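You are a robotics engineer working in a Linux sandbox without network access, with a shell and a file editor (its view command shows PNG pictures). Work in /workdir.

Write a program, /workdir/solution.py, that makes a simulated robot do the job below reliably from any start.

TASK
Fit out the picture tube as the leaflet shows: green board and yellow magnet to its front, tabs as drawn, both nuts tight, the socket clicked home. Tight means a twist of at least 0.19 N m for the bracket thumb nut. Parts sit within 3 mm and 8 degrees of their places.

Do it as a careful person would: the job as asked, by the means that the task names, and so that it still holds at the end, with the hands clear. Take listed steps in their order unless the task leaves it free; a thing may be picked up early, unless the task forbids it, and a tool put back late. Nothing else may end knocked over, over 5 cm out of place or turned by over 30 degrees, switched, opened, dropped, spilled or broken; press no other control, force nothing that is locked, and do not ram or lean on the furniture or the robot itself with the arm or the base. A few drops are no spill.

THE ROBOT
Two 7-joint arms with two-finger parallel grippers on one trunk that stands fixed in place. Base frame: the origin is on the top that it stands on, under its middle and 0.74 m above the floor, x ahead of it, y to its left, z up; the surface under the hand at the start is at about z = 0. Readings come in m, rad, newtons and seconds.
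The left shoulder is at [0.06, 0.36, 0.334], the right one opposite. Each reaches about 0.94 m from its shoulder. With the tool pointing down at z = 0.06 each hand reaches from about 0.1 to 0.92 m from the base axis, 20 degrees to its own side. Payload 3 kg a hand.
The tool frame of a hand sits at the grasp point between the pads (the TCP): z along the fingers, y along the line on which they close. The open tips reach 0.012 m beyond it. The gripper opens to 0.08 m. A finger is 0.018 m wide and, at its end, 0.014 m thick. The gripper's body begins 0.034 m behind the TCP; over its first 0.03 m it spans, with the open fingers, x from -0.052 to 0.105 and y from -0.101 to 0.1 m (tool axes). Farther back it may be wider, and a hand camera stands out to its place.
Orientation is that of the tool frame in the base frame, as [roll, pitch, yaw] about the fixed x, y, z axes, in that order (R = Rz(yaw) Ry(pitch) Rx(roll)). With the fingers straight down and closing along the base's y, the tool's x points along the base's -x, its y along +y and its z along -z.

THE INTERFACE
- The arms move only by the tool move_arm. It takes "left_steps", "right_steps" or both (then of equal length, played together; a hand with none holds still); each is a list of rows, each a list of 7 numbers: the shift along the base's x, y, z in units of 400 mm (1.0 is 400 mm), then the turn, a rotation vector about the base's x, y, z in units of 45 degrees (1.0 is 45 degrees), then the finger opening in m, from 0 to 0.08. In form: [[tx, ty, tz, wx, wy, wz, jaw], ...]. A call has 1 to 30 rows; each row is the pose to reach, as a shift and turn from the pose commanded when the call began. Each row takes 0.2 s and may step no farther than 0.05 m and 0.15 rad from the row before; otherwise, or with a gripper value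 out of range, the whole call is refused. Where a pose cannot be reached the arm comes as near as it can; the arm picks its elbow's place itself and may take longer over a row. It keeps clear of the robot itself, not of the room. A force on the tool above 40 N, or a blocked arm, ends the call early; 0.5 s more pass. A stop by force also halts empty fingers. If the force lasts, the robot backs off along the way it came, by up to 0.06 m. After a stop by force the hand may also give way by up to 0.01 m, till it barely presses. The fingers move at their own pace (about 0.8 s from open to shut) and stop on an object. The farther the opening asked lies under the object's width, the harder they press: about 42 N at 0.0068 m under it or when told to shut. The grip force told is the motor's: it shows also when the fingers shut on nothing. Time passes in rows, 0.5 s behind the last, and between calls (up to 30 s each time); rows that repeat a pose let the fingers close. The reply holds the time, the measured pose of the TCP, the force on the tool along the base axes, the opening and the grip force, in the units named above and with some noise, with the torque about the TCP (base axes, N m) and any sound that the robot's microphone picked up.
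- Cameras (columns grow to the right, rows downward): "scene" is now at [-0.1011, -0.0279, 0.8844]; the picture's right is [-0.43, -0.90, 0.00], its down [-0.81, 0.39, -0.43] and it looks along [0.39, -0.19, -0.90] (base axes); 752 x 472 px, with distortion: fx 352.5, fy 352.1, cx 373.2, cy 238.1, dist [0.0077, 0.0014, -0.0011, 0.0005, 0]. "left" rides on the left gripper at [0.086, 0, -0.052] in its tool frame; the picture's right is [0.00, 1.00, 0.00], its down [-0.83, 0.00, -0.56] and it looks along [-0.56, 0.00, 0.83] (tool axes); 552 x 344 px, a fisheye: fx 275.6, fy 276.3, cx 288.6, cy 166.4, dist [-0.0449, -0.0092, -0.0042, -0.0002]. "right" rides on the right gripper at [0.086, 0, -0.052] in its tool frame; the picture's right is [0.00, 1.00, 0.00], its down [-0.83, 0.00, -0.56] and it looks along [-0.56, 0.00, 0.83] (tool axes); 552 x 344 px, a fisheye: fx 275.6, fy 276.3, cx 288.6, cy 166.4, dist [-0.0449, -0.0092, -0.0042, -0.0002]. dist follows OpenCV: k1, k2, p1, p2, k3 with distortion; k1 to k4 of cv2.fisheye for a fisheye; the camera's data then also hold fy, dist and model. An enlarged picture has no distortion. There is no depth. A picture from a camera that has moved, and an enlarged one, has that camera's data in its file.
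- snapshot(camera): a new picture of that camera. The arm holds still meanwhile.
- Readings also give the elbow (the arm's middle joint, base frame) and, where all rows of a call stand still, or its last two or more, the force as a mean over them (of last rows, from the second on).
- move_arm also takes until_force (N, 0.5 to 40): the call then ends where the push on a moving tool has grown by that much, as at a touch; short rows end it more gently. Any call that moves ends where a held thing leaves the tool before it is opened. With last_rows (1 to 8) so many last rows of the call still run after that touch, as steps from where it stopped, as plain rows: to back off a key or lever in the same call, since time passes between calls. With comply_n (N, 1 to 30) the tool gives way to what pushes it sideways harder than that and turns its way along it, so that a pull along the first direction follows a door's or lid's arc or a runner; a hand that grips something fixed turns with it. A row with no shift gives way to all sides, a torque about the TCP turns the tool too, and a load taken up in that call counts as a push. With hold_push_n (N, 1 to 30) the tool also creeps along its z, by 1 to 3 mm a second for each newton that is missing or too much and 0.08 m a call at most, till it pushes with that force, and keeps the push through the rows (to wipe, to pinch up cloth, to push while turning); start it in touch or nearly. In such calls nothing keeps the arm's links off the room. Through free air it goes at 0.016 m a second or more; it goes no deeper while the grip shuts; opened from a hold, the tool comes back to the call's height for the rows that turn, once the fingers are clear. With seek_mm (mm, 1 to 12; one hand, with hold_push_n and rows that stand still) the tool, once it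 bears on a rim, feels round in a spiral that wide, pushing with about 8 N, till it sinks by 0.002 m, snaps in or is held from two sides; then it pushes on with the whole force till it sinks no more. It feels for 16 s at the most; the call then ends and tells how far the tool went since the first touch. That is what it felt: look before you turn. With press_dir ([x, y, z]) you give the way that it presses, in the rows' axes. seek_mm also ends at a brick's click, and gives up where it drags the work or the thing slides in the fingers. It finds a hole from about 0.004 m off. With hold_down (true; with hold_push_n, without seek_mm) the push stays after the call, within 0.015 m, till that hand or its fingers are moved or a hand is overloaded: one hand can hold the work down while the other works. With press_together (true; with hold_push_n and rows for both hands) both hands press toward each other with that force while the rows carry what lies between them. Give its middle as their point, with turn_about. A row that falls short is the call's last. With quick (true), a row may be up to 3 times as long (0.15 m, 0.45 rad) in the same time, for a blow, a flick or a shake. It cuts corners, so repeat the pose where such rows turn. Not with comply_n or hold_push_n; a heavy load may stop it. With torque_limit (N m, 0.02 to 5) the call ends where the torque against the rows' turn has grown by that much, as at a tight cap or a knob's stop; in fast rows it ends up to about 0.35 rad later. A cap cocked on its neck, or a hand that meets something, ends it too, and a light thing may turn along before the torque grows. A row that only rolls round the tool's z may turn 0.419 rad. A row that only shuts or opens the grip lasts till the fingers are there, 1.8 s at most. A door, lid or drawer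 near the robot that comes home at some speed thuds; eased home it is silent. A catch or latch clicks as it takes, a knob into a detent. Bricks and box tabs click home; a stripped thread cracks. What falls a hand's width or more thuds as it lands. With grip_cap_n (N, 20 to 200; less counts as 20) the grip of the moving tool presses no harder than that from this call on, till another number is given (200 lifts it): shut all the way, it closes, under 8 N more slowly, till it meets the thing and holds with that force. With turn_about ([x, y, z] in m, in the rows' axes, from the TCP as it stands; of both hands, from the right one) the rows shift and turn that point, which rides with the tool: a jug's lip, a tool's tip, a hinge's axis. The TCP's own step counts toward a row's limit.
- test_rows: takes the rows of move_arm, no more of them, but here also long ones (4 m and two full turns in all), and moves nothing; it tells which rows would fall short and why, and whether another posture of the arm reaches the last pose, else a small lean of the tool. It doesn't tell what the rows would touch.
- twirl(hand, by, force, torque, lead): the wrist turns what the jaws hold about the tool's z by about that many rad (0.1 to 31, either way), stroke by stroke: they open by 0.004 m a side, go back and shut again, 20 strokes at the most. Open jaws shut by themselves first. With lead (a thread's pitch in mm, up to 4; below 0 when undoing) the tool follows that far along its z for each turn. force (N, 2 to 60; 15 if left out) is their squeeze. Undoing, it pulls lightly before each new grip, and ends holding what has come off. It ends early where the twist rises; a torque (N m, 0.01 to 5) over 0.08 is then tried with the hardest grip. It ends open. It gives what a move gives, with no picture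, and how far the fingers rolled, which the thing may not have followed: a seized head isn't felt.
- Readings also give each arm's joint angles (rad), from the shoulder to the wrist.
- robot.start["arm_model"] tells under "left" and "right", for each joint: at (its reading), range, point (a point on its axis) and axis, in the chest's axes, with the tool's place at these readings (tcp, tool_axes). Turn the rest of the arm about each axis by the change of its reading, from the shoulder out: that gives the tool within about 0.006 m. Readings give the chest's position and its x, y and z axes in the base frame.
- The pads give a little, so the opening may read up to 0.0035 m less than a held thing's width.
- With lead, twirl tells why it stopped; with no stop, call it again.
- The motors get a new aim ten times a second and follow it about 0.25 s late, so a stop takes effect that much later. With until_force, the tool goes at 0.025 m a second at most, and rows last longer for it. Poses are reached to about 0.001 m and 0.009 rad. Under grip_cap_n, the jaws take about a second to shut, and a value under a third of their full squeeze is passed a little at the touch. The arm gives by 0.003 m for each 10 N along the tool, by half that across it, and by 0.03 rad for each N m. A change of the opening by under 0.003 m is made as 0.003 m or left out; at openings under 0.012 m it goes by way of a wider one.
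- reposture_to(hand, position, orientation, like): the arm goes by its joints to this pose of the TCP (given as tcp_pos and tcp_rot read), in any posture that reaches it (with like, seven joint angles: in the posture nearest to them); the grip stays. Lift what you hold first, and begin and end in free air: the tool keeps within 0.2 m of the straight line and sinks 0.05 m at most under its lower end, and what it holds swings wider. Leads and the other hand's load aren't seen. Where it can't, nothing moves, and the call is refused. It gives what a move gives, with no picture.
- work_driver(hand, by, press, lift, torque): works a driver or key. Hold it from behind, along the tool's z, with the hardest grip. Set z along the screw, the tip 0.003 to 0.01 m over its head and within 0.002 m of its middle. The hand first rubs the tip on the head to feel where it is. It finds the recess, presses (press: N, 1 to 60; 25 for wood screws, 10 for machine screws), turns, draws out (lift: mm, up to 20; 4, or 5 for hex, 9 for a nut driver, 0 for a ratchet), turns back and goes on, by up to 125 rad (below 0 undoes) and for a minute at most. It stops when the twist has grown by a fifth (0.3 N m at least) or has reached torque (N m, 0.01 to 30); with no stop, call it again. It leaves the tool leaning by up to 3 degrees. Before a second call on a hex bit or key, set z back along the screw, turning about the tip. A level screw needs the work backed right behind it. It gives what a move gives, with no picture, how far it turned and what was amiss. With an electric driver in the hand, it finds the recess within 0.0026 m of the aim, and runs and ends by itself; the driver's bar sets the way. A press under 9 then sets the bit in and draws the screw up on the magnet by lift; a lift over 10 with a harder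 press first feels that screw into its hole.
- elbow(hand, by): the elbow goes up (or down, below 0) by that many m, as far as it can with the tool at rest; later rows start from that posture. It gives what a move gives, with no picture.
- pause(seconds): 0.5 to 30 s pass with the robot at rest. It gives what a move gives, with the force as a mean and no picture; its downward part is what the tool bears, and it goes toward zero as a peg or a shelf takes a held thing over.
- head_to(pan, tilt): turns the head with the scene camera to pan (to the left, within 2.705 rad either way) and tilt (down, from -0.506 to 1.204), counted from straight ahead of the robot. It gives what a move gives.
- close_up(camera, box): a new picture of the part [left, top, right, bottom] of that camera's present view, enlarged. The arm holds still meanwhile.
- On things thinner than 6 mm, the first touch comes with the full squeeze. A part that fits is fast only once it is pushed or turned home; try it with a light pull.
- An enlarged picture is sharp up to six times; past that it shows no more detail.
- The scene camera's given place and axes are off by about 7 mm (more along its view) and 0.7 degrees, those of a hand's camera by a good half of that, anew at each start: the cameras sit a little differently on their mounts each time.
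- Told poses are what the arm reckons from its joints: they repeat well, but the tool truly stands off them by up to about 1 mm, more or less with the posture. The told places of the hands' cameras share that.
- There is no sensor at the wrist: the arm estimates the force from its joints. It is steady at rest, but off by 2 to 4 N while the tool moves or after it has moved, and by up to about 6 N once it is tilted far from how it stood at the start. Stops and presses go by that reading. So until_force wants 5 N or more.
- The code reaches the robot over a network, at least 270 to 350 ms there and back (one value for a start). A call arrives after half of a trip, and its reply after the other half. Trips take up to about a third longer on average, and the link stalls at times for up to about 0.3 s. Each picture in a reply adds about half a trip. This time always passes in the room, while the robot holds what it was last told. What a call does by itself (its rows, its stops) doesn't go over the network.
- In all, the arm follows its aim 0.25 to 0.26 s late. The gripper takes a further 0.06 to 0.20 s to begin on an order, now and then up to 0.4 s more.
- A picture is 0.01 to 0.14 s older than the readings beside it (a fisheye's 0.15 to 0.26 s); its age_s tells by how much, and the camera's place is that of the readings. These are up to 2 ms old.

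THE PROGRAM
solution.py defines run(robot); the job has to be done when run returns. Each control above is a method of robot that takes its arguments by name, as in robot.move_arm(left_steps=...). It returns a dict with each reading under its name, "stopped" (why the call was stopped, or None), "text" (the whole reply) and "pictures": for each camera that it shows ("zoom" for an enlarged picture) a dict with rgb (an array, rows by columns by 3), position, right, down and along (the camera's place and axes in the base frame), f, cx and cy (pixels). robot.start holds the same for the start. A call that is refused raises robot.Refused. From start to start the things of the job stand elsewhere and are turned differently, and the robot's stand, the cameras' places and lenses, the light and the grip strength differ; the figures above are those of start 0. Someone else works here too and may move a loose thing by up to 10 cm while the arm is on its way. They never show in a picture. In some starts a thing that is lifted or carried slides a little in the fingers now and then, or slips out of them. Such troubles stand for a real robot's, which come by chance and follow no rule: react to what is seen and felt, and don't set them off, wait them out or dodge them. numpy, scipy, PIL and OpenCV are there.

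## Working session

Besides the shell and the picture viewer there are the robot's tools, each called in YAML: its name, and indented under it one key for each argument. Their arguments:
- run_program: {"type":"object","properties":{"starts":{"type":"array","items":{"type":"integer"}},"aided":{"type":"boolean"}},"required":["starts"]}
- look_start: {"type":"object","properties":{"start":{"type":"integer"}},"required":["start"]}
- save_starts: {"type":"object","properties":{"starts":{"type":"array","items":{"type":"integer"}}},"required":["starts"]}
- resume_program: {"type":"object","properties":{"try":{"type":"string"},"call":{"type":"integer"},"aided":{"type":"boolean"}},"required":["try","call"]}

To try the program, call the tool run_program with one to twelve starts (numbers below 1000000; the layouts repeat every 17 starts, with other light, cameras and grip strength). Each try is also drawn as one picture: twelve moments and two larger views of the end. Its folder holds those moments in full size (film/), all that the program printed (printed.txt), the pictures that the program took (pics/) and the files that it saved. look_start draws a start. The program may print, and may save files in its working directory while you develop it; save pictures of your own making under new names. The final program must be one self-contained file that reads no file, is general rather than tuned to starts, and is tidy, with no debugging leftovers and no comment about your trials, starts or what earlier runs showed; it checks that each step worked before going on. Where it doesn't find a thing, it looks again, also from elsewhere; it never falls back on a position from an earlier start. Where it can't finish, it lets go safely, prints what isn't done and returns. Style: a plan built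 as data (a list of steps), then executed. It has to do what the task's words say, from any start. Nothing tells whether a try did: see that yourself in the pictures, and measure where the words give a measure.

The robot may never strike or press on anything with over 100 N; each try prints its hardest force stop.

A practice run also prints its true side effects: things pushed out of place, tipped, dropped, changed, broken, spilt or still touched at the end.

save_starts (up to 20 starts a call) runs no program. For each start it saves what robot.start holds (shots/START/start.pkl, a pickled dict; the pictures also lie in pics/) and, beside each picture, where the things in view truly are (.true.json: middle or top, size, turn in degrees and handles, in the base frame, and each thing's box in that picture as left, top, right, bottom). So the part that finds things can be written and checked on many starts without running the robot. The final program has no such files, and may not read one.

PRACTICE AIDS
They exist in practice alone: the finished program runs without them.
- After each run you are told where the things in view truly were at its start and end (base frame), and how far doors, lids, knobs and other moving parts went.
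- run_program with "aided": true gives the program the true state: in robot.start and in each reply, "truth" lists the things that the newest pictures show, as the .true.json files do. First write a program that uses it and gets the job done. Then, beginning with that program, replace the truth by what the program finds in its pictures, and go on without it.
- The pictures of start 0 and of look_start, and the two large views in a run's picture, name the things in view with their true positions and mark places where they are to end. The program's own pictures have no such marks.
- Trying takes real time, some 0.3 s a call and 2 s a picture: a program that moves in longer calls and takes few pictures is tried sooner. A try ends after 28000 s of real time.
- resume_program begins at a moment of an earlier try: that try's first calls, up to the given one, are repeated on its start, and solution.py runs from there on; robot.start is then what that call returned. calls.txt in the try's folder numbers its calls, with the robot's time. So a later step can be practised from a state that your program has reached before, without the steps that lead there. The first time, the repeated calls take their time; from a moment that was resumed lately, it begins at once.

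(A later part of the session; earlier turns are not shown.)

```bash
cd /workdir; cat src/e_view.py src/f_scene.py
```

```text
# ---------------------------------------------------------------- pictures

FAINT = 0.3                         # the step in tone for each pixel that counts half as an edge
GLARE = 235                         # where green is brighter than this, the colour is washed out


class View:
    """A picture with its camera; `mount` corrects the camera's told pose."""

    def __init__(self, picture, mount=np.eye(4)):
        self.rgb = picture["rgb"].astype(np.float32)
        self.focal = np.array([picture["f"], picture.get("fy", picture["f"])])
        self.centre, self.bend = np.array([picture["cx"], picture["cy"]]), picture.get("dist")
        axes = Rotation.from_matrix(np.c_[picture["right"], picture["down"], picture["along"]])
        self.told = pose(picture["position"], axes.as_rotvec())
        self.T = self.told @ mount
        self.tone = cv2.GaussianBlur(np.sqrt(self.rgb + 4), (0, 0), 0.7)

    def project(self, points):
        """Pixels of points in the base frame."""
        p = (points - self.T[:3, 3]) @ self.T[:3, :3]
        if self.bend is None:
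            return self.centre + self.focal * p[..., :2] / np.maximum(p[..., 2:], 1e-6)
        off = np.hypot(p[..., :1], p[..., 1:2]) + 1e-12
        angle = np.arctan2(off, p[..., 2:])
        bent = angle * np.polyval([*self.bend[::-1], 1], np.minimum(angle, 1.2) ** 2)
        return self.centre + self.focal * p[..., :2] * bent / off

    def eye(self, T):
        """The camera's place in the frame T."""
        return (self.T - T)[:3, 3] @ T[:3, :3]

    def inside(self, pixels, border=2):
        return np.all((pixels > border) & (pixels < np.array(self.rgb.shape[1::-1]) - 1 - border), -1)

    def scale(self, point):
        """Pixels for each metre at a point."""
        across = np.cross(point - self.T[:3, 3], self.T[:3, 1])
        return np.linalg.norm(self.project(point + MM * across / np.linalg.norm(across)) - self.project(point)) / MM

    def chroma(self, points):
        return chroma_of(sample(self.rgb, self.project(points)))

    def shows(self, points, bench, colour):
        """The share of the points that show in a colour; a pale one may also be washed out."""
        rgb = sample(self.rgb, self.project(points))
        return (within(chroma_of(rgb) - bench, colour) | (rgb[..., 1] > GLARE) & (colour in PALE)).mean()

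    def aim(self, height=0.0):
        """The point at a height that shows in the middle of the picture (of a fisheye: on its axis)."""
        ray = np.zeros(2) if self.bend is not None else (np.array(self.rgb.shape[1::-1]) / 2 - self.centre) / self.focal
        ray = self.T[:3, :3] @ np.r_[ray, 1]
        return self.T[:3, 3] + ray * (height - self.T[2, 3]) / ray[2]


def chroma_of(rgb):
    """Log ratios of red and of blue to green."""
    logs = np.log(rgb + 3)
    return logs[..., [0, 2]] - logs[..., 1:2]


def within(chroma, colour):
    return np.all((chroma > np.array(colour)[:, 0]) & (chroma < np.array(colour)[:, 1]), -1)


def sample(image, pixels):
    """The image's values at an array of pixel positions."""
    rows = np.clip(pixels, -9, 9999).astype(np.float32).reshape(len(pixels), -1, 2)
    values = cv2.remap(image, rows, None, cv2.INTER_LINEAR, borderMode=cv2.BORDER_REPLICATE)
    return values.reshape(pixels.shape[:-1] + image.shape[2:])


def plane(centre, reach, step):
    """A level square grid of points; its rows run along y and its columns along x."""
    ticks = np.arange(-np.ceil(reach / step), np.ceil(reach / step) + 1) * step
    return np.stack(np.broadcast_arrays(ticks[None], ticks[:, None], 0), -1) + centre


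def edge_peaks(view, edges, T, reach):
    """Where the picture has an edge across each edge point, within `reach` pixels.

    Gives the points, their normals in the picture, the pixels found and a weight for each.
    """
    pixels = view.project(apply(T, edges[:, 0]))
    tangent = view.project(apply(T, edges[:, 0] + 0.1 * MM * edges[:, 1])) - pixels
    tangent /= np.linalg.norm(tangent, axis=1, keepdims=True)
    normal = tangent[:, ::-1] * (1, -1)
    offsets = np.arange(-np.ceil(reach) - 1.5, np.ceil(reach) + 1.6, 0.5)
    line = pixels[:, None] + offsets[:, None] * normal[:, None]
    profile = sum(sample(view.tone, line + k * tangent[:, None]) for k in (-1, 0, 1)) / 3
    slope, offsets = np.linalg.norm(profile[:, 2:] - profile[:, :-2], axis=-1), offsets[2:-2]
    before, here, after = slope[:, :-2], slope[:, 1:-1], slope[:, 2:]
    strength = np.where((here >= before) & (here > after), here ** 2 / (here ** 2 + FAINT ** 2), 0)
    k = np.arange(len(here)), np.argmax(strength * here ** 0.3 * np.exp(-(offsets / reach) ** 2), axis=1)
    between = np.clip((after - before)[k] / np.maximum(2 * here - before - after, 1e-6)[k], -1, 1) / 4
    return edges[:, 0], normal, pixels + (offsets[k[1]] + between)[:, None] * normal, strength[k] * view.inside(pixels)


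def fit_edges(views, edges, T, slack, reach, marks=None, showing=None):
    """Move a shape from T till its edges lie on those in the pictures: (pose, share of the edges that were found).

    `slack` tells how far it may be off along and about its own axes (0 holds it); six more numbers free the
    camera's mount likewise, and the views are then left corrected. The edges may at first be `reach` off.
    `marks` gives for each view a point of the shape and its pixel; `showing` gives the edges that an eye sees.
    """
    showing = showing or partial(facing, edges)
    slack = np.r_[slack, np.zeros(12 - len(slack))]
    free, middle = slack > 0, edges[:, 0].mean(0)
    cameras, scales = [v.T for v in views], np.array([v.scale(apply(T, middle)) for v in views])

    def move(x):
        d = np.zeros(12)
        d[free] = x * slack[free]
        for view, camera in zip(views, cameras):
            view.T = camera @ pose(d[6:9], d[9:])
        return T @ pose(middle + d[:3], d[3:6]) @ pose(-middle)

    def misses(x):
        at = move(x)
        return np.concatenate([((v.project(apply(at, points)) - found) * normal).sum(1)
                               for v, (points, normal, found, _) in zip(views, peaks)]
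                              + [v.project(apply(at, point)) - found for v, (point, found) in zip(views, marks or [])])

    x = np.zeros(free.sum())
    for narrow in (1, 1, .6, .4, .25, .15, .15):
        at, widths = move(x), np.clip(reach * narrow * scales, 1.5, 60)
        peaks = [edge_peaks(v, showing(v.eye(at)), at, width) for v, width in zip(views, widths)]
        counts = [len(p[3]) for p in peaks]
        strength, widths = np.concatenate([p[3] for p in peaks]), np.repeat(widths, counts)
        for _ in range(3):
            miss = misses(x)
            weights = np.full(len(miss), 4.0)
            weights[:len(widths)] = np.sqrt(strength / (widths ** 2 + (2.5 * miss[:len(widths)]) ** 2))
            J = np.array([misses(x + 1e-3 * e) - miss for e in np.eye(len(x))]) * weights / 1e-3
            x = x - np.linalg.solve(J @ J.T + np.eye(len(x)), J @ (miss * weights) + x)
    close = np.exp(-(misses(x)[:len(widths)] / np.repeat(np.maximum(1, 0.3 * MM * scales), counts)) ** 2)
    return move(x), (strength * close).mean()


def edge_field(view, grid, step):
    """The direction of the edges on a level grid, as complex numbers of twice their angle and of size up to 1."""
    pixels = view.project(grid)
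    blur = max(0.3, 0.45 * step * view.scale(grid.mean((0, 1))))
    flat = sample(cv2.GaussianBlur(view.tone, (0, 0), blur), pixels)
    slope = cv2.Sobel(flat, -1, 1, 0, scale=1 / 8) + 1j * cv2.Sobel(flat, -1, 0, 1, scale=1 / 8)
    power = (abs(slope) ** 2).sum(-1)
    faint = FAINT * min(1, step * view.scale(grid.mean((0, 1))))
    return (slope ** 2).sum(-1) / (power + 0.5 * cv2.GaussianBlur(power, (0, 0), 2) + faint ** 2) * view.inside(pixels)


def match_edges(field, edges, step, turn=0):
    """For each place on the grid of an edge field, how well the edges match there, seen from above."""
    place, along = (np.exp(1j * turn) * (edges[:, k, 0] + 1j * edges[:, k, 1]) for k in (0, 1))
    size = int(abs(place).max() / step) + 2
    kernel = np.zeros((2 * size + 1,) * 2, complex)
    np.add.at(kernel, tuple(np.rint(v / step).astype(int) + size for v in (place.imag, place.real)), -along ** 2)
    return sum(cv2.filter2D(np.float32(f(field)), -1, np.float32(f(kernel))) for f in (np.real, np.imag)) / len(edges)


def search_edges(view, edges, centre, reach, step, turns=(0,), keep=4):
    """Level poses at the height of `centre` in which the shape's topmost edges best match the picture."""
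    height = edges[:, 0, 2].max()
    edges = edges[edges[:, 0, 2] > height - 1.6 * MM]
    grid = plane(centre + UP * height, reach + np.linalg.norm(edges[:, 0, :2], axis=1).max(), step)
    field = edge_field(view, grid, step)
    best, turned = np.zeros(field.shape), np.zeros(field.shape)
    for turn in turns:
        match = match_edges(field, edges, step, turn)
        turned, best = np.where(match > best, turn, turned), np.maximum(match, best)
    near = abs(grid[..., :2] - centre[:2]).max(-1) <= reach
    rows, columns = np.nonzero((best == ndimage.maximum_filter(best, 5)) & near & (best > 0.1))
    order = np.argsort(-best[rows, columns])[:keep]
    return [level(grid[r, c] - UP * height, turned[r, c]) for r, c in zip(rows[order], columns[order])]


def find_pins(view, tube, reach):
    """The middle of the tips of the tube's pins, within `reach` of where the pose `tube` has it, or None.

    The tips show as bright spots, unless they lie in the shade; the cap's rim below them is a second cue.
    """
    step, middle = 0.125 * MM, apply(tube, UP * PIN_TOP)
    grid = plane(middle, reach + .013, step)
    flat = cv2.GaussianBlur(sample(view.tone.mean(-1), view.project(grid)), (0, 0), 3.2)
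    (yy, xy), xx = np.gradient(np.gradient(flat, axis=0)), np.gradient(np.gradient(flat, axis=1), axis=1)
    spots = np.sqrt(np.maximum(-(xx + yy) / 2 - np.hypot((xx - yy) / 2, xy), 0) / 0.05)
    match = np.mean([np.roll(np.tanh(spots), (-round(y / step), -round(x / step)), (0, 1))
                     for x, y, _ in PINS @ tube[:3, :3].T], 0)
    rim = match_edges(edge_field(view, grid + UP * (CAP_TOP - PIN_TOP), step), CAP, step)
    match = np.where(np.linalg.norm(grid - middle, axis=-1) < reach, match + 0.5 * rim, 0)
    best = np.unravel_index(match.argmax(), match.shape)
    rival = match[np.linalg.norm(grid - grid[best], axis=-1) > 1.5 * MM].max()
    return grid[best] if match[best] > max(0.6, 1.3 * rival) else None

# ---------------------------------------------------------------- reading the scene

PLAIN = 0.3                         # how plainly the colour of a nose has to show


def bench_chroma(views):
    """The chroma of the green bench, from the greener pixels of the pictures."""
    pixels = np.concatenate([chroma_of(cv2.blur(v.rgb, (3, 3)))[::3, ::3].reshape(-1, 2) for v in views])
    return np.median(pixels[pixels[:, 0] < np.percentile(pixels[:, 0], 30)], 0) + (.015, 0)


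def find_tube(views, bench):
    """The tube's pose from pictures of the bench, by its stand and the red spot on its front, or None."""
    found = []
    for view in views:
        for T in search_edges(view, STAND, view.aim(), .2, 1.5 * MM, np.arange(0, 180, 2) * DEG, keep=3):
            if view.shows(apply(T, STAND_FACE), bench, BEIGE) > 0.5:
                found.append(fit_edges([view], STAND, T, (.003, .003, .004, 0, 0, .03), .002))
    T, share = max(found, key=lambda f: f[1], default=(None, 0))
    if share < 0.45:
        return None
    ways = [level(T[:3, 3] * (1, 1, 0), azimuth_of(side * T[:3, 0])) for side in (1, -1)]
    red = [sum(v.shows(apply(T, ANODE), bench, SCARLET) for v in views) for T in ways]
    return ways[int(np.argmax(red))] if abs(red[0] - red[1]) > 0.2 else None


def turn_to_nose(views, bench, part, T):
    """T turned to where the colour and the edges of the part's nose show, and how plainly its colour does."""
    n, turns = part.nose, np.arange(720) * 0.5 * DEG
    spin = (T[:3, :3] @ Rotation.from_rotvec(turns[:, None] * UP).as_matrix()).transpose(0, 2, 1)
    half = n.half - MM / 2
    patch = box_points((part.radius + MM, n.reach - MM / 2), (-half, half), (n.top, n.top), 1.5 * MM)
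    rim = np.vstack([oblong(part.radius, n.reach - bevel, n.half - bevel, n.top, sides=3) for bevel in (0, .8 * MM)])
    patch, places, along = patch @ spin + T[:3, 3], rim[:, 0] @ spin + T[:3, 3], rim[:, 1] @ spin
    tints, edges = [], []
    for view in [view for view in views if view.inside(view.project(patch)).mean() > 0.8]:
        step = max(0.25 * MM, 0.8 / view.scale(T[:3, 3]))
        steep, flat = (((sample(view.tone, view.project(places + way * step))
                         - sample(view.tone, view.project(places - way * step))) ** 2).sum(-1)
                       for way in (np.cross(along, T[:3, 2]), along))
        edges.append(((steep - flat) / (steep + flat + 4 * FAINT ** 2)).mean(1))
        tints.append(np.tanh(np.maximum((view.chroma(patch) - bench) @ n.tint, 0) / 0.2).mean(1))
    if not tints:
        return T, 0
    tint = np.mean(tints, 0)
    best = ndimage.gaussian_filter1d(tint + 0.5 * np.mean(edges, 0), 2, mode="wrap").argmax()
    return T @ level((0, 0, 0), turns[best]), tint[best] - np.median(tint)


def fit_part(view, bench, part, starts, slack, reach):
    """The best fit of a part's edges from some poses; `slack` leaves out the turn about its own axis."""
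    slack = (*slack, .08 if part.symmetry > 1 else 0)
    T, share = max((fit_edges([view], part.edges(), T, slack, reach) for T in starts), key=lambda fit: fit[1])
    if part.nose:
        T, plain = turn_to_nose([view], bench, part, T)
        share *= plain > PLAIN
    return T, share


def sightings(view, bench, part, centre, reach, keep=4):
    """Where a picture shows the part, level and within `reach` of `centre`: [(share of its edges, pose)]."""
    step = np.clip(0.9 / view.scale(centre + UP * part.height), 0.3 * MM, 1.2 * MM)
    turns = {BRACKET: np.arange(0, 180, 1.5), SOCKET: np.arange(0, 45, 5)}.get(part, np.zeros(1)) * DEG
    found = []
    for T in search_edges(view, np.vstack(part.rims), centre, reach, step * (1 + (part is BRACKET)), turns, keep):
        if view.shows(apply(T, circle(part.face, part.height)[:, 0]), bench, part.colour) < 0.5:
            continue
        T, plain = turn_to_nose([view], bench, part, T) if part.nose else (T, 1)
        if plain > PLAIN:
            found.append(fit_part(view, bench, part, [T], (.002, .002, .001, 0, 0), 1.2 * MM)[::-1])
    return sorted(found, key=lambda f: -f[0])


def find_parts(views, bench, part):
    """Where pictures of the bench show a part: [(score, pose)], the best first."""
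    seen = sorted([s for v in views for z in part.lies_at for s in sightings(v, bench, part, v.aim(z), .27, keep=10)],
                  key=lambda s: -s[0])
    found = []
    while seen:
        T = seen[0][1]
        same = [np.linalg.norm(other[:2, 3] - T[:2, 3]) < .01 for _, other in seen]
        shares, seen = [s[0] for s, alike in zip(seen, same) if alike], [s for s, alike in zip(seen, same) if not alike]
        T[2, 3] = min(part.lies_at, key=lambda z: abs(z - T[2, 3]))
        if part.nose:
            T = turn_to_nose(views, bench, part, T)[0]
        found.append((shares[0] + 0.25 * sum(shares[1:2]), T))
    return sorted(found, key=lambda f: -f[0])


def flattened(view, edges, T, centre):
    """Edges as they fall along the lines of sight on the level plane through `centre`, counted from there."""
    rays = (apply(T, edges[:, 0] + step * edges[:, 1]) - view.T[:3, 3] for step in (0, 0.1 * MM))
    places, ahead = (view.T[:3, 3] - centre + ray * (centre[2] - view.T[2, 3]) / ray[:, 2:] for ray in rays)
    return np.stack([places, (ahead - places) / np.linalg.norm(ahead - places, axis=1, keepdims=True)], 1)


def find_fallen(views, bench, part, spot):
    """How a part lies near a spot on the bench, whichever way up, by pictures from several sides: its pose, or None."""
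    step, lifts = (1.6 if part is BRACKET else 0.9) * MM, np.arange(4) * .005
    centre, found = spot + UP * part.radius / 2, []
    grid = plane(centre, 1.8 * part.size(), step)
    near = np.linalg.norm(grid - centre, axis=-1, keepdims=True) < 0.8 * part.size()
    fields = [np.dstack([edge_field(view, grid + UP * lift, step) for lift in lifts]) for view in views]
    for T in [part.set_on(spot, T) for T in part.attitudes()]:
        match = near * sum(match_edges(field, flattened(view, part.contours(view.eye(T)), T, centre), step)
                           for view, field in zip(views, fields))
        row, column, k = np.unravel_index(match.argmax(), match.shape)
        found.append((match.max() - 3 * lifts[k], shifted(T, grid[row, column] - centre + UP * lifts[k])))
    slack = (.003, .003, .003, .15, .15, .05 * (part is BRACKET))
    fits = [fit_edges(views, part.edges(), T, slack, 2.5 * step, showing=part.contours)
            for _, T in sorted(found, key=lambda f: -f[0])[:8]]
    T, share = max(fits, key=lambda fit: fit[1] + 100 * min(0, apply(fit[0], part.outline())[:, 2].min() + .003))
    body = apply(T, circle(part.radius - .002, part.height / 2)[:, 0])
    floats = apply(T, part.outline())[:, 2].min() > (CAP_TOP if spot[2] else max(part.lies_at)) + .01
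    if share < 0.3 or floats or np.median([view.shows(body, bench, part.colour) for view in views]) < 0.5:
        return None
    return turn_to_nose(views, bench, part, T)[0] if part.nose else T


class Relief:
    """Whatever stands on the bench: the room that no line of sight to bare bench has passed through."""
    STEP, LOW, HIGH = .005, np.array([0, -1.1, 0]), np.array([.76, .5, .38])
    CEILING = .28                   # nothing on the bench is higher
    SLENDER = 1.45                  # nor higher than that many times its width

    def __init__(self, views, bench):
        xs, ys, self.zs = (np.arange(a, b, self.STEP) for a, b in zip(self.LOW, self.HIGH))
        self.floor = np.stack(np.meshgrid(xs, ys, [0], indexing="ij"), -1)[:, :, 0]
        self.centre, self.radius, self.top = (self.LOW + self.HIGH)[:2] / 2, 1, self.CEILING + .02
        bare = [(v, self.bare(v, bench)) for v in views]
        taken, self.filled = (~self.clear(bare, self.floor + UP * z) for z in (0, .007))
        full = np.zeros(taken.shape + (int(self.CEILING / self.STEP),), bool)
        full[taken] = ~self.clear(bare, self.floor[taken][:, None] + UP * self.zs[:full.shape[2], None])
        labels, _ = ndimage.label(full)
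        heights = (np.isin(labels, labels[taken, 0]) * np.arange(1, full.shape[2] + 1)).max(-1) * self.STEP
        patches, n = ndimage.label(taken)
        width = 2 * self.STEP * ndimage.maximum(ndimage.distance_transform_edt(taken), patches, np.arange(n + 1))
        self.heights, self.field = np.minimum(heights, self.SLENDER * width[patches]), None

    @staticmethod
    def bare(view, bench):
        """The pixels that show bare bench."""
        rgb = cv2.blur(view.rgb, (3, 3))
        green = np.uint8(within(chroma_of(rgb) - bench, BENCH) & (rgb[..., 1] > 20) & (rgb[..., 1] < GLARE))
        green = cv2.morphologyEx(green, cv2.MORPH_OPEN, np.ones((5, 5)))
        _, labels, stats, _ = cv2.connectedComponentsWithStats(green, connectivity=4)
        return green * (stats[:, cv2.CC_STAT_AREA] > 600)[labels]

    @staticmethod
    def clear(bare, points):
        seen = np.zeros(points.shape[:-1], bool)
        for view, mask in bare:
            pixels = view.project(points[~seen])
            inside = view.inside(pixels)
            inside[inside] = mask[tuple(np.rint(pixels[inside]).astype(int).T[::-1])]
            seen[~seen] = inside
        return seen

    def leave_out(self, obstacles, margin):
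        """Forget what is known better as these obstacles."""
        for o in obstacles:
            self.heights[o.distance(self.floor - UP) < margin] = 0
            self.filled[o.distance(self.floor - UP) < margin / 3] = False
        self.field = None

    def news(self, earlier):
        """The spots where something lies that an earlier relief doesn't have."""
        new = self.filled & ~ndimage.binary_dilation(earlier.filled, iterations=2)
        patches, n = ndimage.label(ndimage.binary_opening(new, np.ones((2, 2))))
        return [self.floor[patches == k + 1].mean(0) for k in range(n)]

    def corners(self):
        return np.empty((0, 3))

    def distance(self, p):
        if self.field is None:
            heights = ndimage.grey_opening(self.heights, 2)
            heights = np.maximum(heights, ndimage.maximum_filter(heights, 3) * (heights > 0))
            free = self.zs >= heights[..., None]
            self.field = np.float32((ndimage.distance_transform_edt(free) - 0.5) * self.STEP)
            self.field -= np.float32(np.clip((self.zs - .08) * 0.1, 0, .012))
        index = (p - self.LOW) / self.STEP
        gap = ndimage.map_coordinates(self.field, np.moveaxis(index, -1, 0), order=1, mode="nearest")
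        return np.hypot(np.maximum(gap, 0), np.maximum(self.LOW[0] - .015 - p[..., 0], 0)) + np.minimum(gap, 0)
```

```bash
cd /workdir; cat src/g_plan.py; grep -n "open(\|pickle\|truth\|imwrite\|\.save(\|sleep" solution.py
```

```text
# ---------------------------------------------------------------- choosing grips

CARRY = .180                        # height of a held part's underside while it is moved over the tube
DRAG = .035                         # how far a part is drawn out of a tight place
LOW_LEANS = np.array([-25, -10, 5, 20, 35, 45, 52]) * DEG   # at these the hand gets down to the bench


@dataclass(frozen=True)
class Seat:
    """Where a part belongs, in the tube's frame."""
    part: Part
    height: float
    turn: float = 0.0
    post: int = 0                   # on the neck (0), or on the post to the left (1) or right (-1) of the tube's x
    gates: tuple = (.168,)          # heights of the underside just before it has to pass over something

    def __str__(self):
        return {1: "left ", 0: "", -1: "right "}[self.post] + self.part.name

    def pose(self, tube):
        return tube @ level((0, self.post * POST_SPAN, self.height), self.turn)


@dataclass(frozen=True)
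class Grip:
    """How the tool stands on a part: the camera's side from the part's x, the lean, and the shift to that side."""
    side: float
    lean: float
    slide: float = 0.0
    floor: float = 0.0              # how high over the bench the part lies
    aside: float = 0.0              # a shift along the closing line: the fingers draw the part in as they shut

    def opening(self, part):
        return 2 * (part.radius + abs(self.aside)) + (.010 if self.aside else .016)

    def pad_drop(self):
        """How far the pads' lowest corner hangs under their middle."""
        return .009 * (np.cos(self.lean) + abs(np.sin(self.lean)))

    def height_on(self, part):
        """Height of the pads' middle over the part's underside, with the whole hand clear of the bench."""
        body = (HAND_BODY - (0, 0, PAD_MIDDLE)) @ tool_pose((0, 0, 0), 0, self.lean)[2, :3]
        return max(part.grip_height, max(self.pad_drop() + .001, .002 - body.min()) - self.floor)

    def tool_on(self, part):
        """The tool's pose in the part's frame."""
        T = tool_pose(heading(self.side) * self.slide + UP * self.height_on(part), self.side, self.lean)
        return T @ pose((0, self.aside, -PAD_MIDDLE))

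    def suits(self, part):
        """Whether the pads get enough of the part, and keep off its nose."""
        overlap = part.height - self.height_on(part) + self.pad_drop()
        return (overlap > min(.0045, 0.7 * part.height) and abs(wrap(self.side, np.pi)) <= part.free
                and self.opening(part) <= .08)

    def resembles(self, other):
        turns = abs(wrap(self.side - other.side)) + abs(self.lean - other.lean)
        return turns + 10 * abs(self.slide - other.slide) < 0.3

    def plainness(self):
        """1 for the grip that is surest to hold a part, and less for awkward ones."""
        return 1 - 0.3 * abs(self.lean - 20 * DEG) - 12 * abs(self.aside) - 2 * abs(self.slide)


def at_height(T, z):
    return shifted(T, UP * (z - T[2, 3]))


def way_down(tool):
    return [shifted(tool, UP * HOVER * t) for t in (1, .5, 0)]


def lowest(seat, tool):
    """How low the hand can bring a part's underside before the gripper's body nears the tube's pins."""
    if seat.part in (BRACKET, NUT):
        return seat.height
    palm = apply(tool, np.array([0, 0, -PALM]))
    over = palm[2] + (np.hypot(*palm[:2]) - .006) * np.tan(np.arccos(-tool[2, 2]))
    return max(seat.height, PIN_TOP + .004 - over)


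def beside(part, goal, tool, tube):
    """The pose of a held part at which the camera sees both it and the tube's pins."""
    T = pose((*tube[:2, 3], CARRY)) @ pose(-goal[:3, 3]) @ goal
    toward = heading(azimuth_of((goal @ tool)[:3, 1 if part is BRACKET else 0]))
    room = .03 if part is BRACKET else .016
    return shifted(T, -toward * ((part.outline() @ goal[:3, :3].T @ toward).max() + room))


def alike(part, T):
    """The poses in which a part looks as it does at T."""
    n = part.symmetry or 18
    return [T @ level((0, 0, 0), k * 2 * np.pi / n) for k in range(n)]


def turned_like(part, T, other):
    """T, turned to lie as near to the azimuth of `other` as the part's symmetry allows."""
    turn = azimuth_of(other[:3, 0]) - azimuth_of(T[:3, 0])
    if part.symmetry:
        turn -= wrap(turn, 2 * np.pi / part.symmetry)
    return turned(T, UP * turn, T[:3, 3])


def off_bench(tool, jaw):
    """The pose `tool`, raised as far as it takes to keep the hand off the bench."""
    return shifted(tool, UP * max(0, MM - apply(tool, hand_points(jaw))[:, 2].min()))


def righting_lean(tool):
    """For a tool's pose in a part's frame: the lean that sets the part most nearly upright, and the tilt left."""
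    lean = np.arctan2(tool[2, 0], -tool[2, 2])
    best = np.clip(lean, LOW_LEANS[0], LOW_LEANS[-1])
    return best, abs(lean - best)


@dataclass
class Choice:
    """A way to move a part: taken at the pose `start` with `grip`, it is brought to the pose `goal`."""
    score: float = 0.0
    grip: Grip = None
    start: np.ndarray = None
    goal: np.ndarray = None


class Grips:
    """Finds grips in which the arm can both take a part and bring it to its place."""

    def __init__(self, arm):
        self.arm = arm
        self.shunned = []           # poses at which the hand has met something

    def score(self, tools, jaw):
        found = self.arm.course(tools, hand_points(jaw), keep=1)
        return found[0][0] if found else 0

    def at_bench(self, tool, jaw):
        """How easily the hand comes down to the pose `tool`."""
        if any(np.all(abs(tool - T) < (0.4, 0.4, 0.4, .02)) for T in self.shunned):
            return 0
        score = self.score(way_down(tool), jaw)
        return score if score and self.arm.allows(tool, jaw) else 0

    def take(self, part, T, grip):
        """How easily the hand takes a part, and nothing else with it."""
        tool = T @ grip.tool_on(part)
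        score = self.at_bench(tool, grip.opening(part))
        return score if score and self.arm.space.hand_gaps(tool[None], hand_points(2 * part.radius))[0][0] > MM else 0

    def room_for(self, part, T):
        return nearest(self.arm.space.room, apply(T, part.outline())[None] + UP * .006)[0] > .005

    @staticmethod
    def way_in(seat, goal, tool, tube):
        """The tool's poses from beside the neck down to the seat."""
        heights = np.linspace(CARRY, lowest(seat, tool) + .006, 3)
        return [T @ tool for T in [beside(seat.part, goal, tool, tube)] + [at_height(goal, z) for z in heights]]

    def for_tube(self, seat, tube, floor):
        """The grips that can fit a part, the best first."""
        part, goal = seat.part, seat.pose(tube)
        if part is BRACKET:
            options = [(T, Grip(0, lean * DEG, slide, floor)) for T in alike(part, goal) for lean in (20, 25, 30, 40)
                       for slide in (-.06, -.066, -.072)]
        else:
            toward, options = azimuth_of(self.arm.kin.shoulder - goal[:3, 3]), []
            for azimuth in toward + np.arange(-90, 91, 15) * DEG:
                T = turned_like(part, goal, level((0, 0, 0), azimuth))
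                side = round(wrap(azimuth - azimuth_of(T[:3, 0])), 4)
                options += [(T, Grip(side, lean * DEG)) for lean in ((25, 35, 45) if part is NUT else (35, 40, 45))]
        fits = [Choice(self.score(self.way_in(seat, T, grip.tool_on(part), tube), 2 * part.radius + .008), grip, goal=T)
                for T, grip in options if grip.suits(part)]
        return sorted([fit for fit in fits if fit.score > 0], key=lambda fit: -fit.score)

    def direct(self, part, T, fits):
        """The best of `fits` in which the part can be taken from T."""
        best, tried = Choice(), set()
        for fit in fits:
            if fit.score > best.score and fit.grip not in tried:
                tried.add(fit.grip)
                for start in alike(part, T):
                    ease = self.take(part, start, fit.grip)
                    score = min(fit.score, ease) + 0.01 * ease
                    if score > best.score:
                        best = replace(fit, score=score, start=start)
        return best

    def any_takes(self, part, T):
        """The best few of all grips in which the part can be taken from T."""
        slides = (-.07, -.062, .062, .07) + (0,) * int(T[2, 3] == 0) if part is BRACKET else (0,)
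        grips = [Grip(side * DEG, lean * DEG, slide, T[2, 3], aside * MM) for side in range(0, 360, 10)
                 for lean in (-30, -20, -10, 0, 10, 20, 35, 45, 50, 55) for slide in slides
                 for aside in (0, -6, 6, -12, 12, -20, 20, -27, 27)]
        rated = []
        for grip in sorted([grip for grip in grips if grip.suits(part)], key=lambda grip: -grip.plainness()):
            if sum(score > EASY * grip.plainness() for score, _ in rated) >= 8:
                break
            rated.append((self.leeway(part, T, grip, -0.25), grip))
        best = []
        for _, grip in sorted(rated, key=lambda r: -r[0]):
            if len(best) < 8 and not any(grip.resembles(other) for other in best):
                best.append(grip)
        best[:3] = [self.improved(part, T, grip) for grip in best[:3]]
        takes = [Choice(min(EASY, self.take(part, T, grip)) * grip.plainness(), grip, T) for grip in best]
        return sorted([take for take in takes if take.score > 0], key=lambda take: -take.score)

    def leeway(self, part, T, grip, least):
        """A rough score for taking a part; below 0 and down to `least`, it tells how much room is missing."""
        tools = [shifted(T @ grip.tool_on(part), UP * height) for height in (0, HOVER)]
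        layers = self.arm.ratings(tools, hand_points(grip.opening(part)), least)
        score = min([np.minimum(own, room).max() for _, own, room in layers], default=least)
        return min(score, min(score, EASY) * grip.plainness())

    def improved(self, part, T, grip):
        """A grip near `grip` that leaves the arm more room, found by small random changes."""
        best, slide = self.leeway(part, T, grip, -0.25), grip.slide
        for size in np.linspace(1, 0.3, 200 if best < 0.7 * EASY else 0):
            change = self.arm.space.random.normal(0, size, 4) * (4 * DEG * (part is not BRACKET), 3 * DEG, MM, 3 * MM)
            other = Grip(grip.side + change[0], np.clip(grip.lean + change[1], -35 * DEG, 58 * DEG),
                         np.clip(grip.slide + change[2], slide - .006, slide + .006),
                         grip.floor, grip.aside + change[3])
            score = self.leeway(part, T, other, min(best, 0)) if other.suits(part) else best
            if score > best:
                best, grip = score, other
        return grip

    def by_way_of(self, part, T, fits, places):
        """The best way to move a part to one of `places` from which it can be fitted."""
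        takes, best = self.any_takes(part, T), Choice()
        for laid in places:
            if not takes or best.score > 0.9 * min(takes[0].score, fits[0].score):
                break
            if not self.room_for(part, laid):
                continue
            onward = None
            for take in [take for take in takes if take.score > best.score]:
                score = min(take.score, self.take(part, laid, replace(take.grip, aside=0)))
                if score > best.score:
                    onward = onward or self.direct(part, laid, fits[:6])
                    if min(score, onward.score) > best.score:
                        best = replace(take, score=min(score, onward.score), goal=laid)
        return best

    def way_to_right(self, part, T):
        """The best pose of the tool to take a part that leans or has tipped over, so that it can be set upright."""
        turns = azimuth_of(T[:3, 0 if part is BRACKET else 2]) + np.arange(0, 360, 5) * DEG
        slides = np.linspace(-.072, .072, 15) if part is BRACKET else (0,)
        free, options = max(part.free, 12 * DEG), []
        for turn, lean in product(turns, LOW_LEANS):
            to_nose, _, askew = np.arcsin(0.999 * abs(tool_pose(STILL, turn, lean)[:3, 1] @ T[:3, :3]))
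            for slide, aside in product(slides, (0, -.004, .004)) if to_nose < free and askew < 30 * DEG else ():
                pads = apply(T, np.array([slide, 0, max(part.grip_height, part.height / 2)]))
                tool = off_bench(tool_pose(pads, turn, lean) @ pose((0, aside, -PAD_MIDDLE)), part.opening())
                flaws = (2 * righting_lean(np.linalg.inv(T) @ tool)[1], 2 * askew, (to_nose / free) ** 2,
                         0.5 * abs(lean - 10 * DEG), 50 * (tool[2, 3] - pads[2]), 4 * abs(slide), 50 * abs(aside))
                options.append((np.exp(-sum(flaws)), tool))
        best = Choice()
        for worth, tool in sorted(options, key=lambda option: -option[0]):
            score = worth * EASY > best.score and worth * min(EASY, self.at_bench(tool, part.opening()))
            if score > best.score:
                best = Choice(score, start=tool)
        return best

    def way_to_drag(self, part, T):
        """For a part that is hard to take, the best way to draw it into more room by one open finger on its top.

        The choice holds the tool's first and last pose.
        """
        space, top, best = self.arm.space, T[:3, 3] + UP * part.height, Choice()
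        if part is BRACKET or any(take.score > DOUBTFUL for take in self.any_takes(part, T)):
            return best
        for side, finger in product(np.arange(0, 360, 4) * DEG, (1, -1)):
            shift = -finger * DRAG * tool_pose(top, side)[:3, 1]
            room = nearest(space.room + space.body, top + np.outer((0, .5, 1), shift)[:, None], within=.2)
            gain = min(1, 2 * np.diff(room).min() / (DRAG / 2))
            for lean in np.arange(-39, 40, 3) * DEG:
                if gain * EASY > best.score:
                    tool = tool_pose(top, side, lean) @ pose((.005 * np.sign(lean), -finger * .047, -.012))
                    tools = [shifted(tool, way) for way in (shift / 3 + UP * HOVER, shift / 3, STILL, shift)]
                    score = gain * min(EASY, self.score(tools, .08))
                    if score > best.score:
                        best = Choice(score, start=tool, goal=tools[-1])
        return best
```

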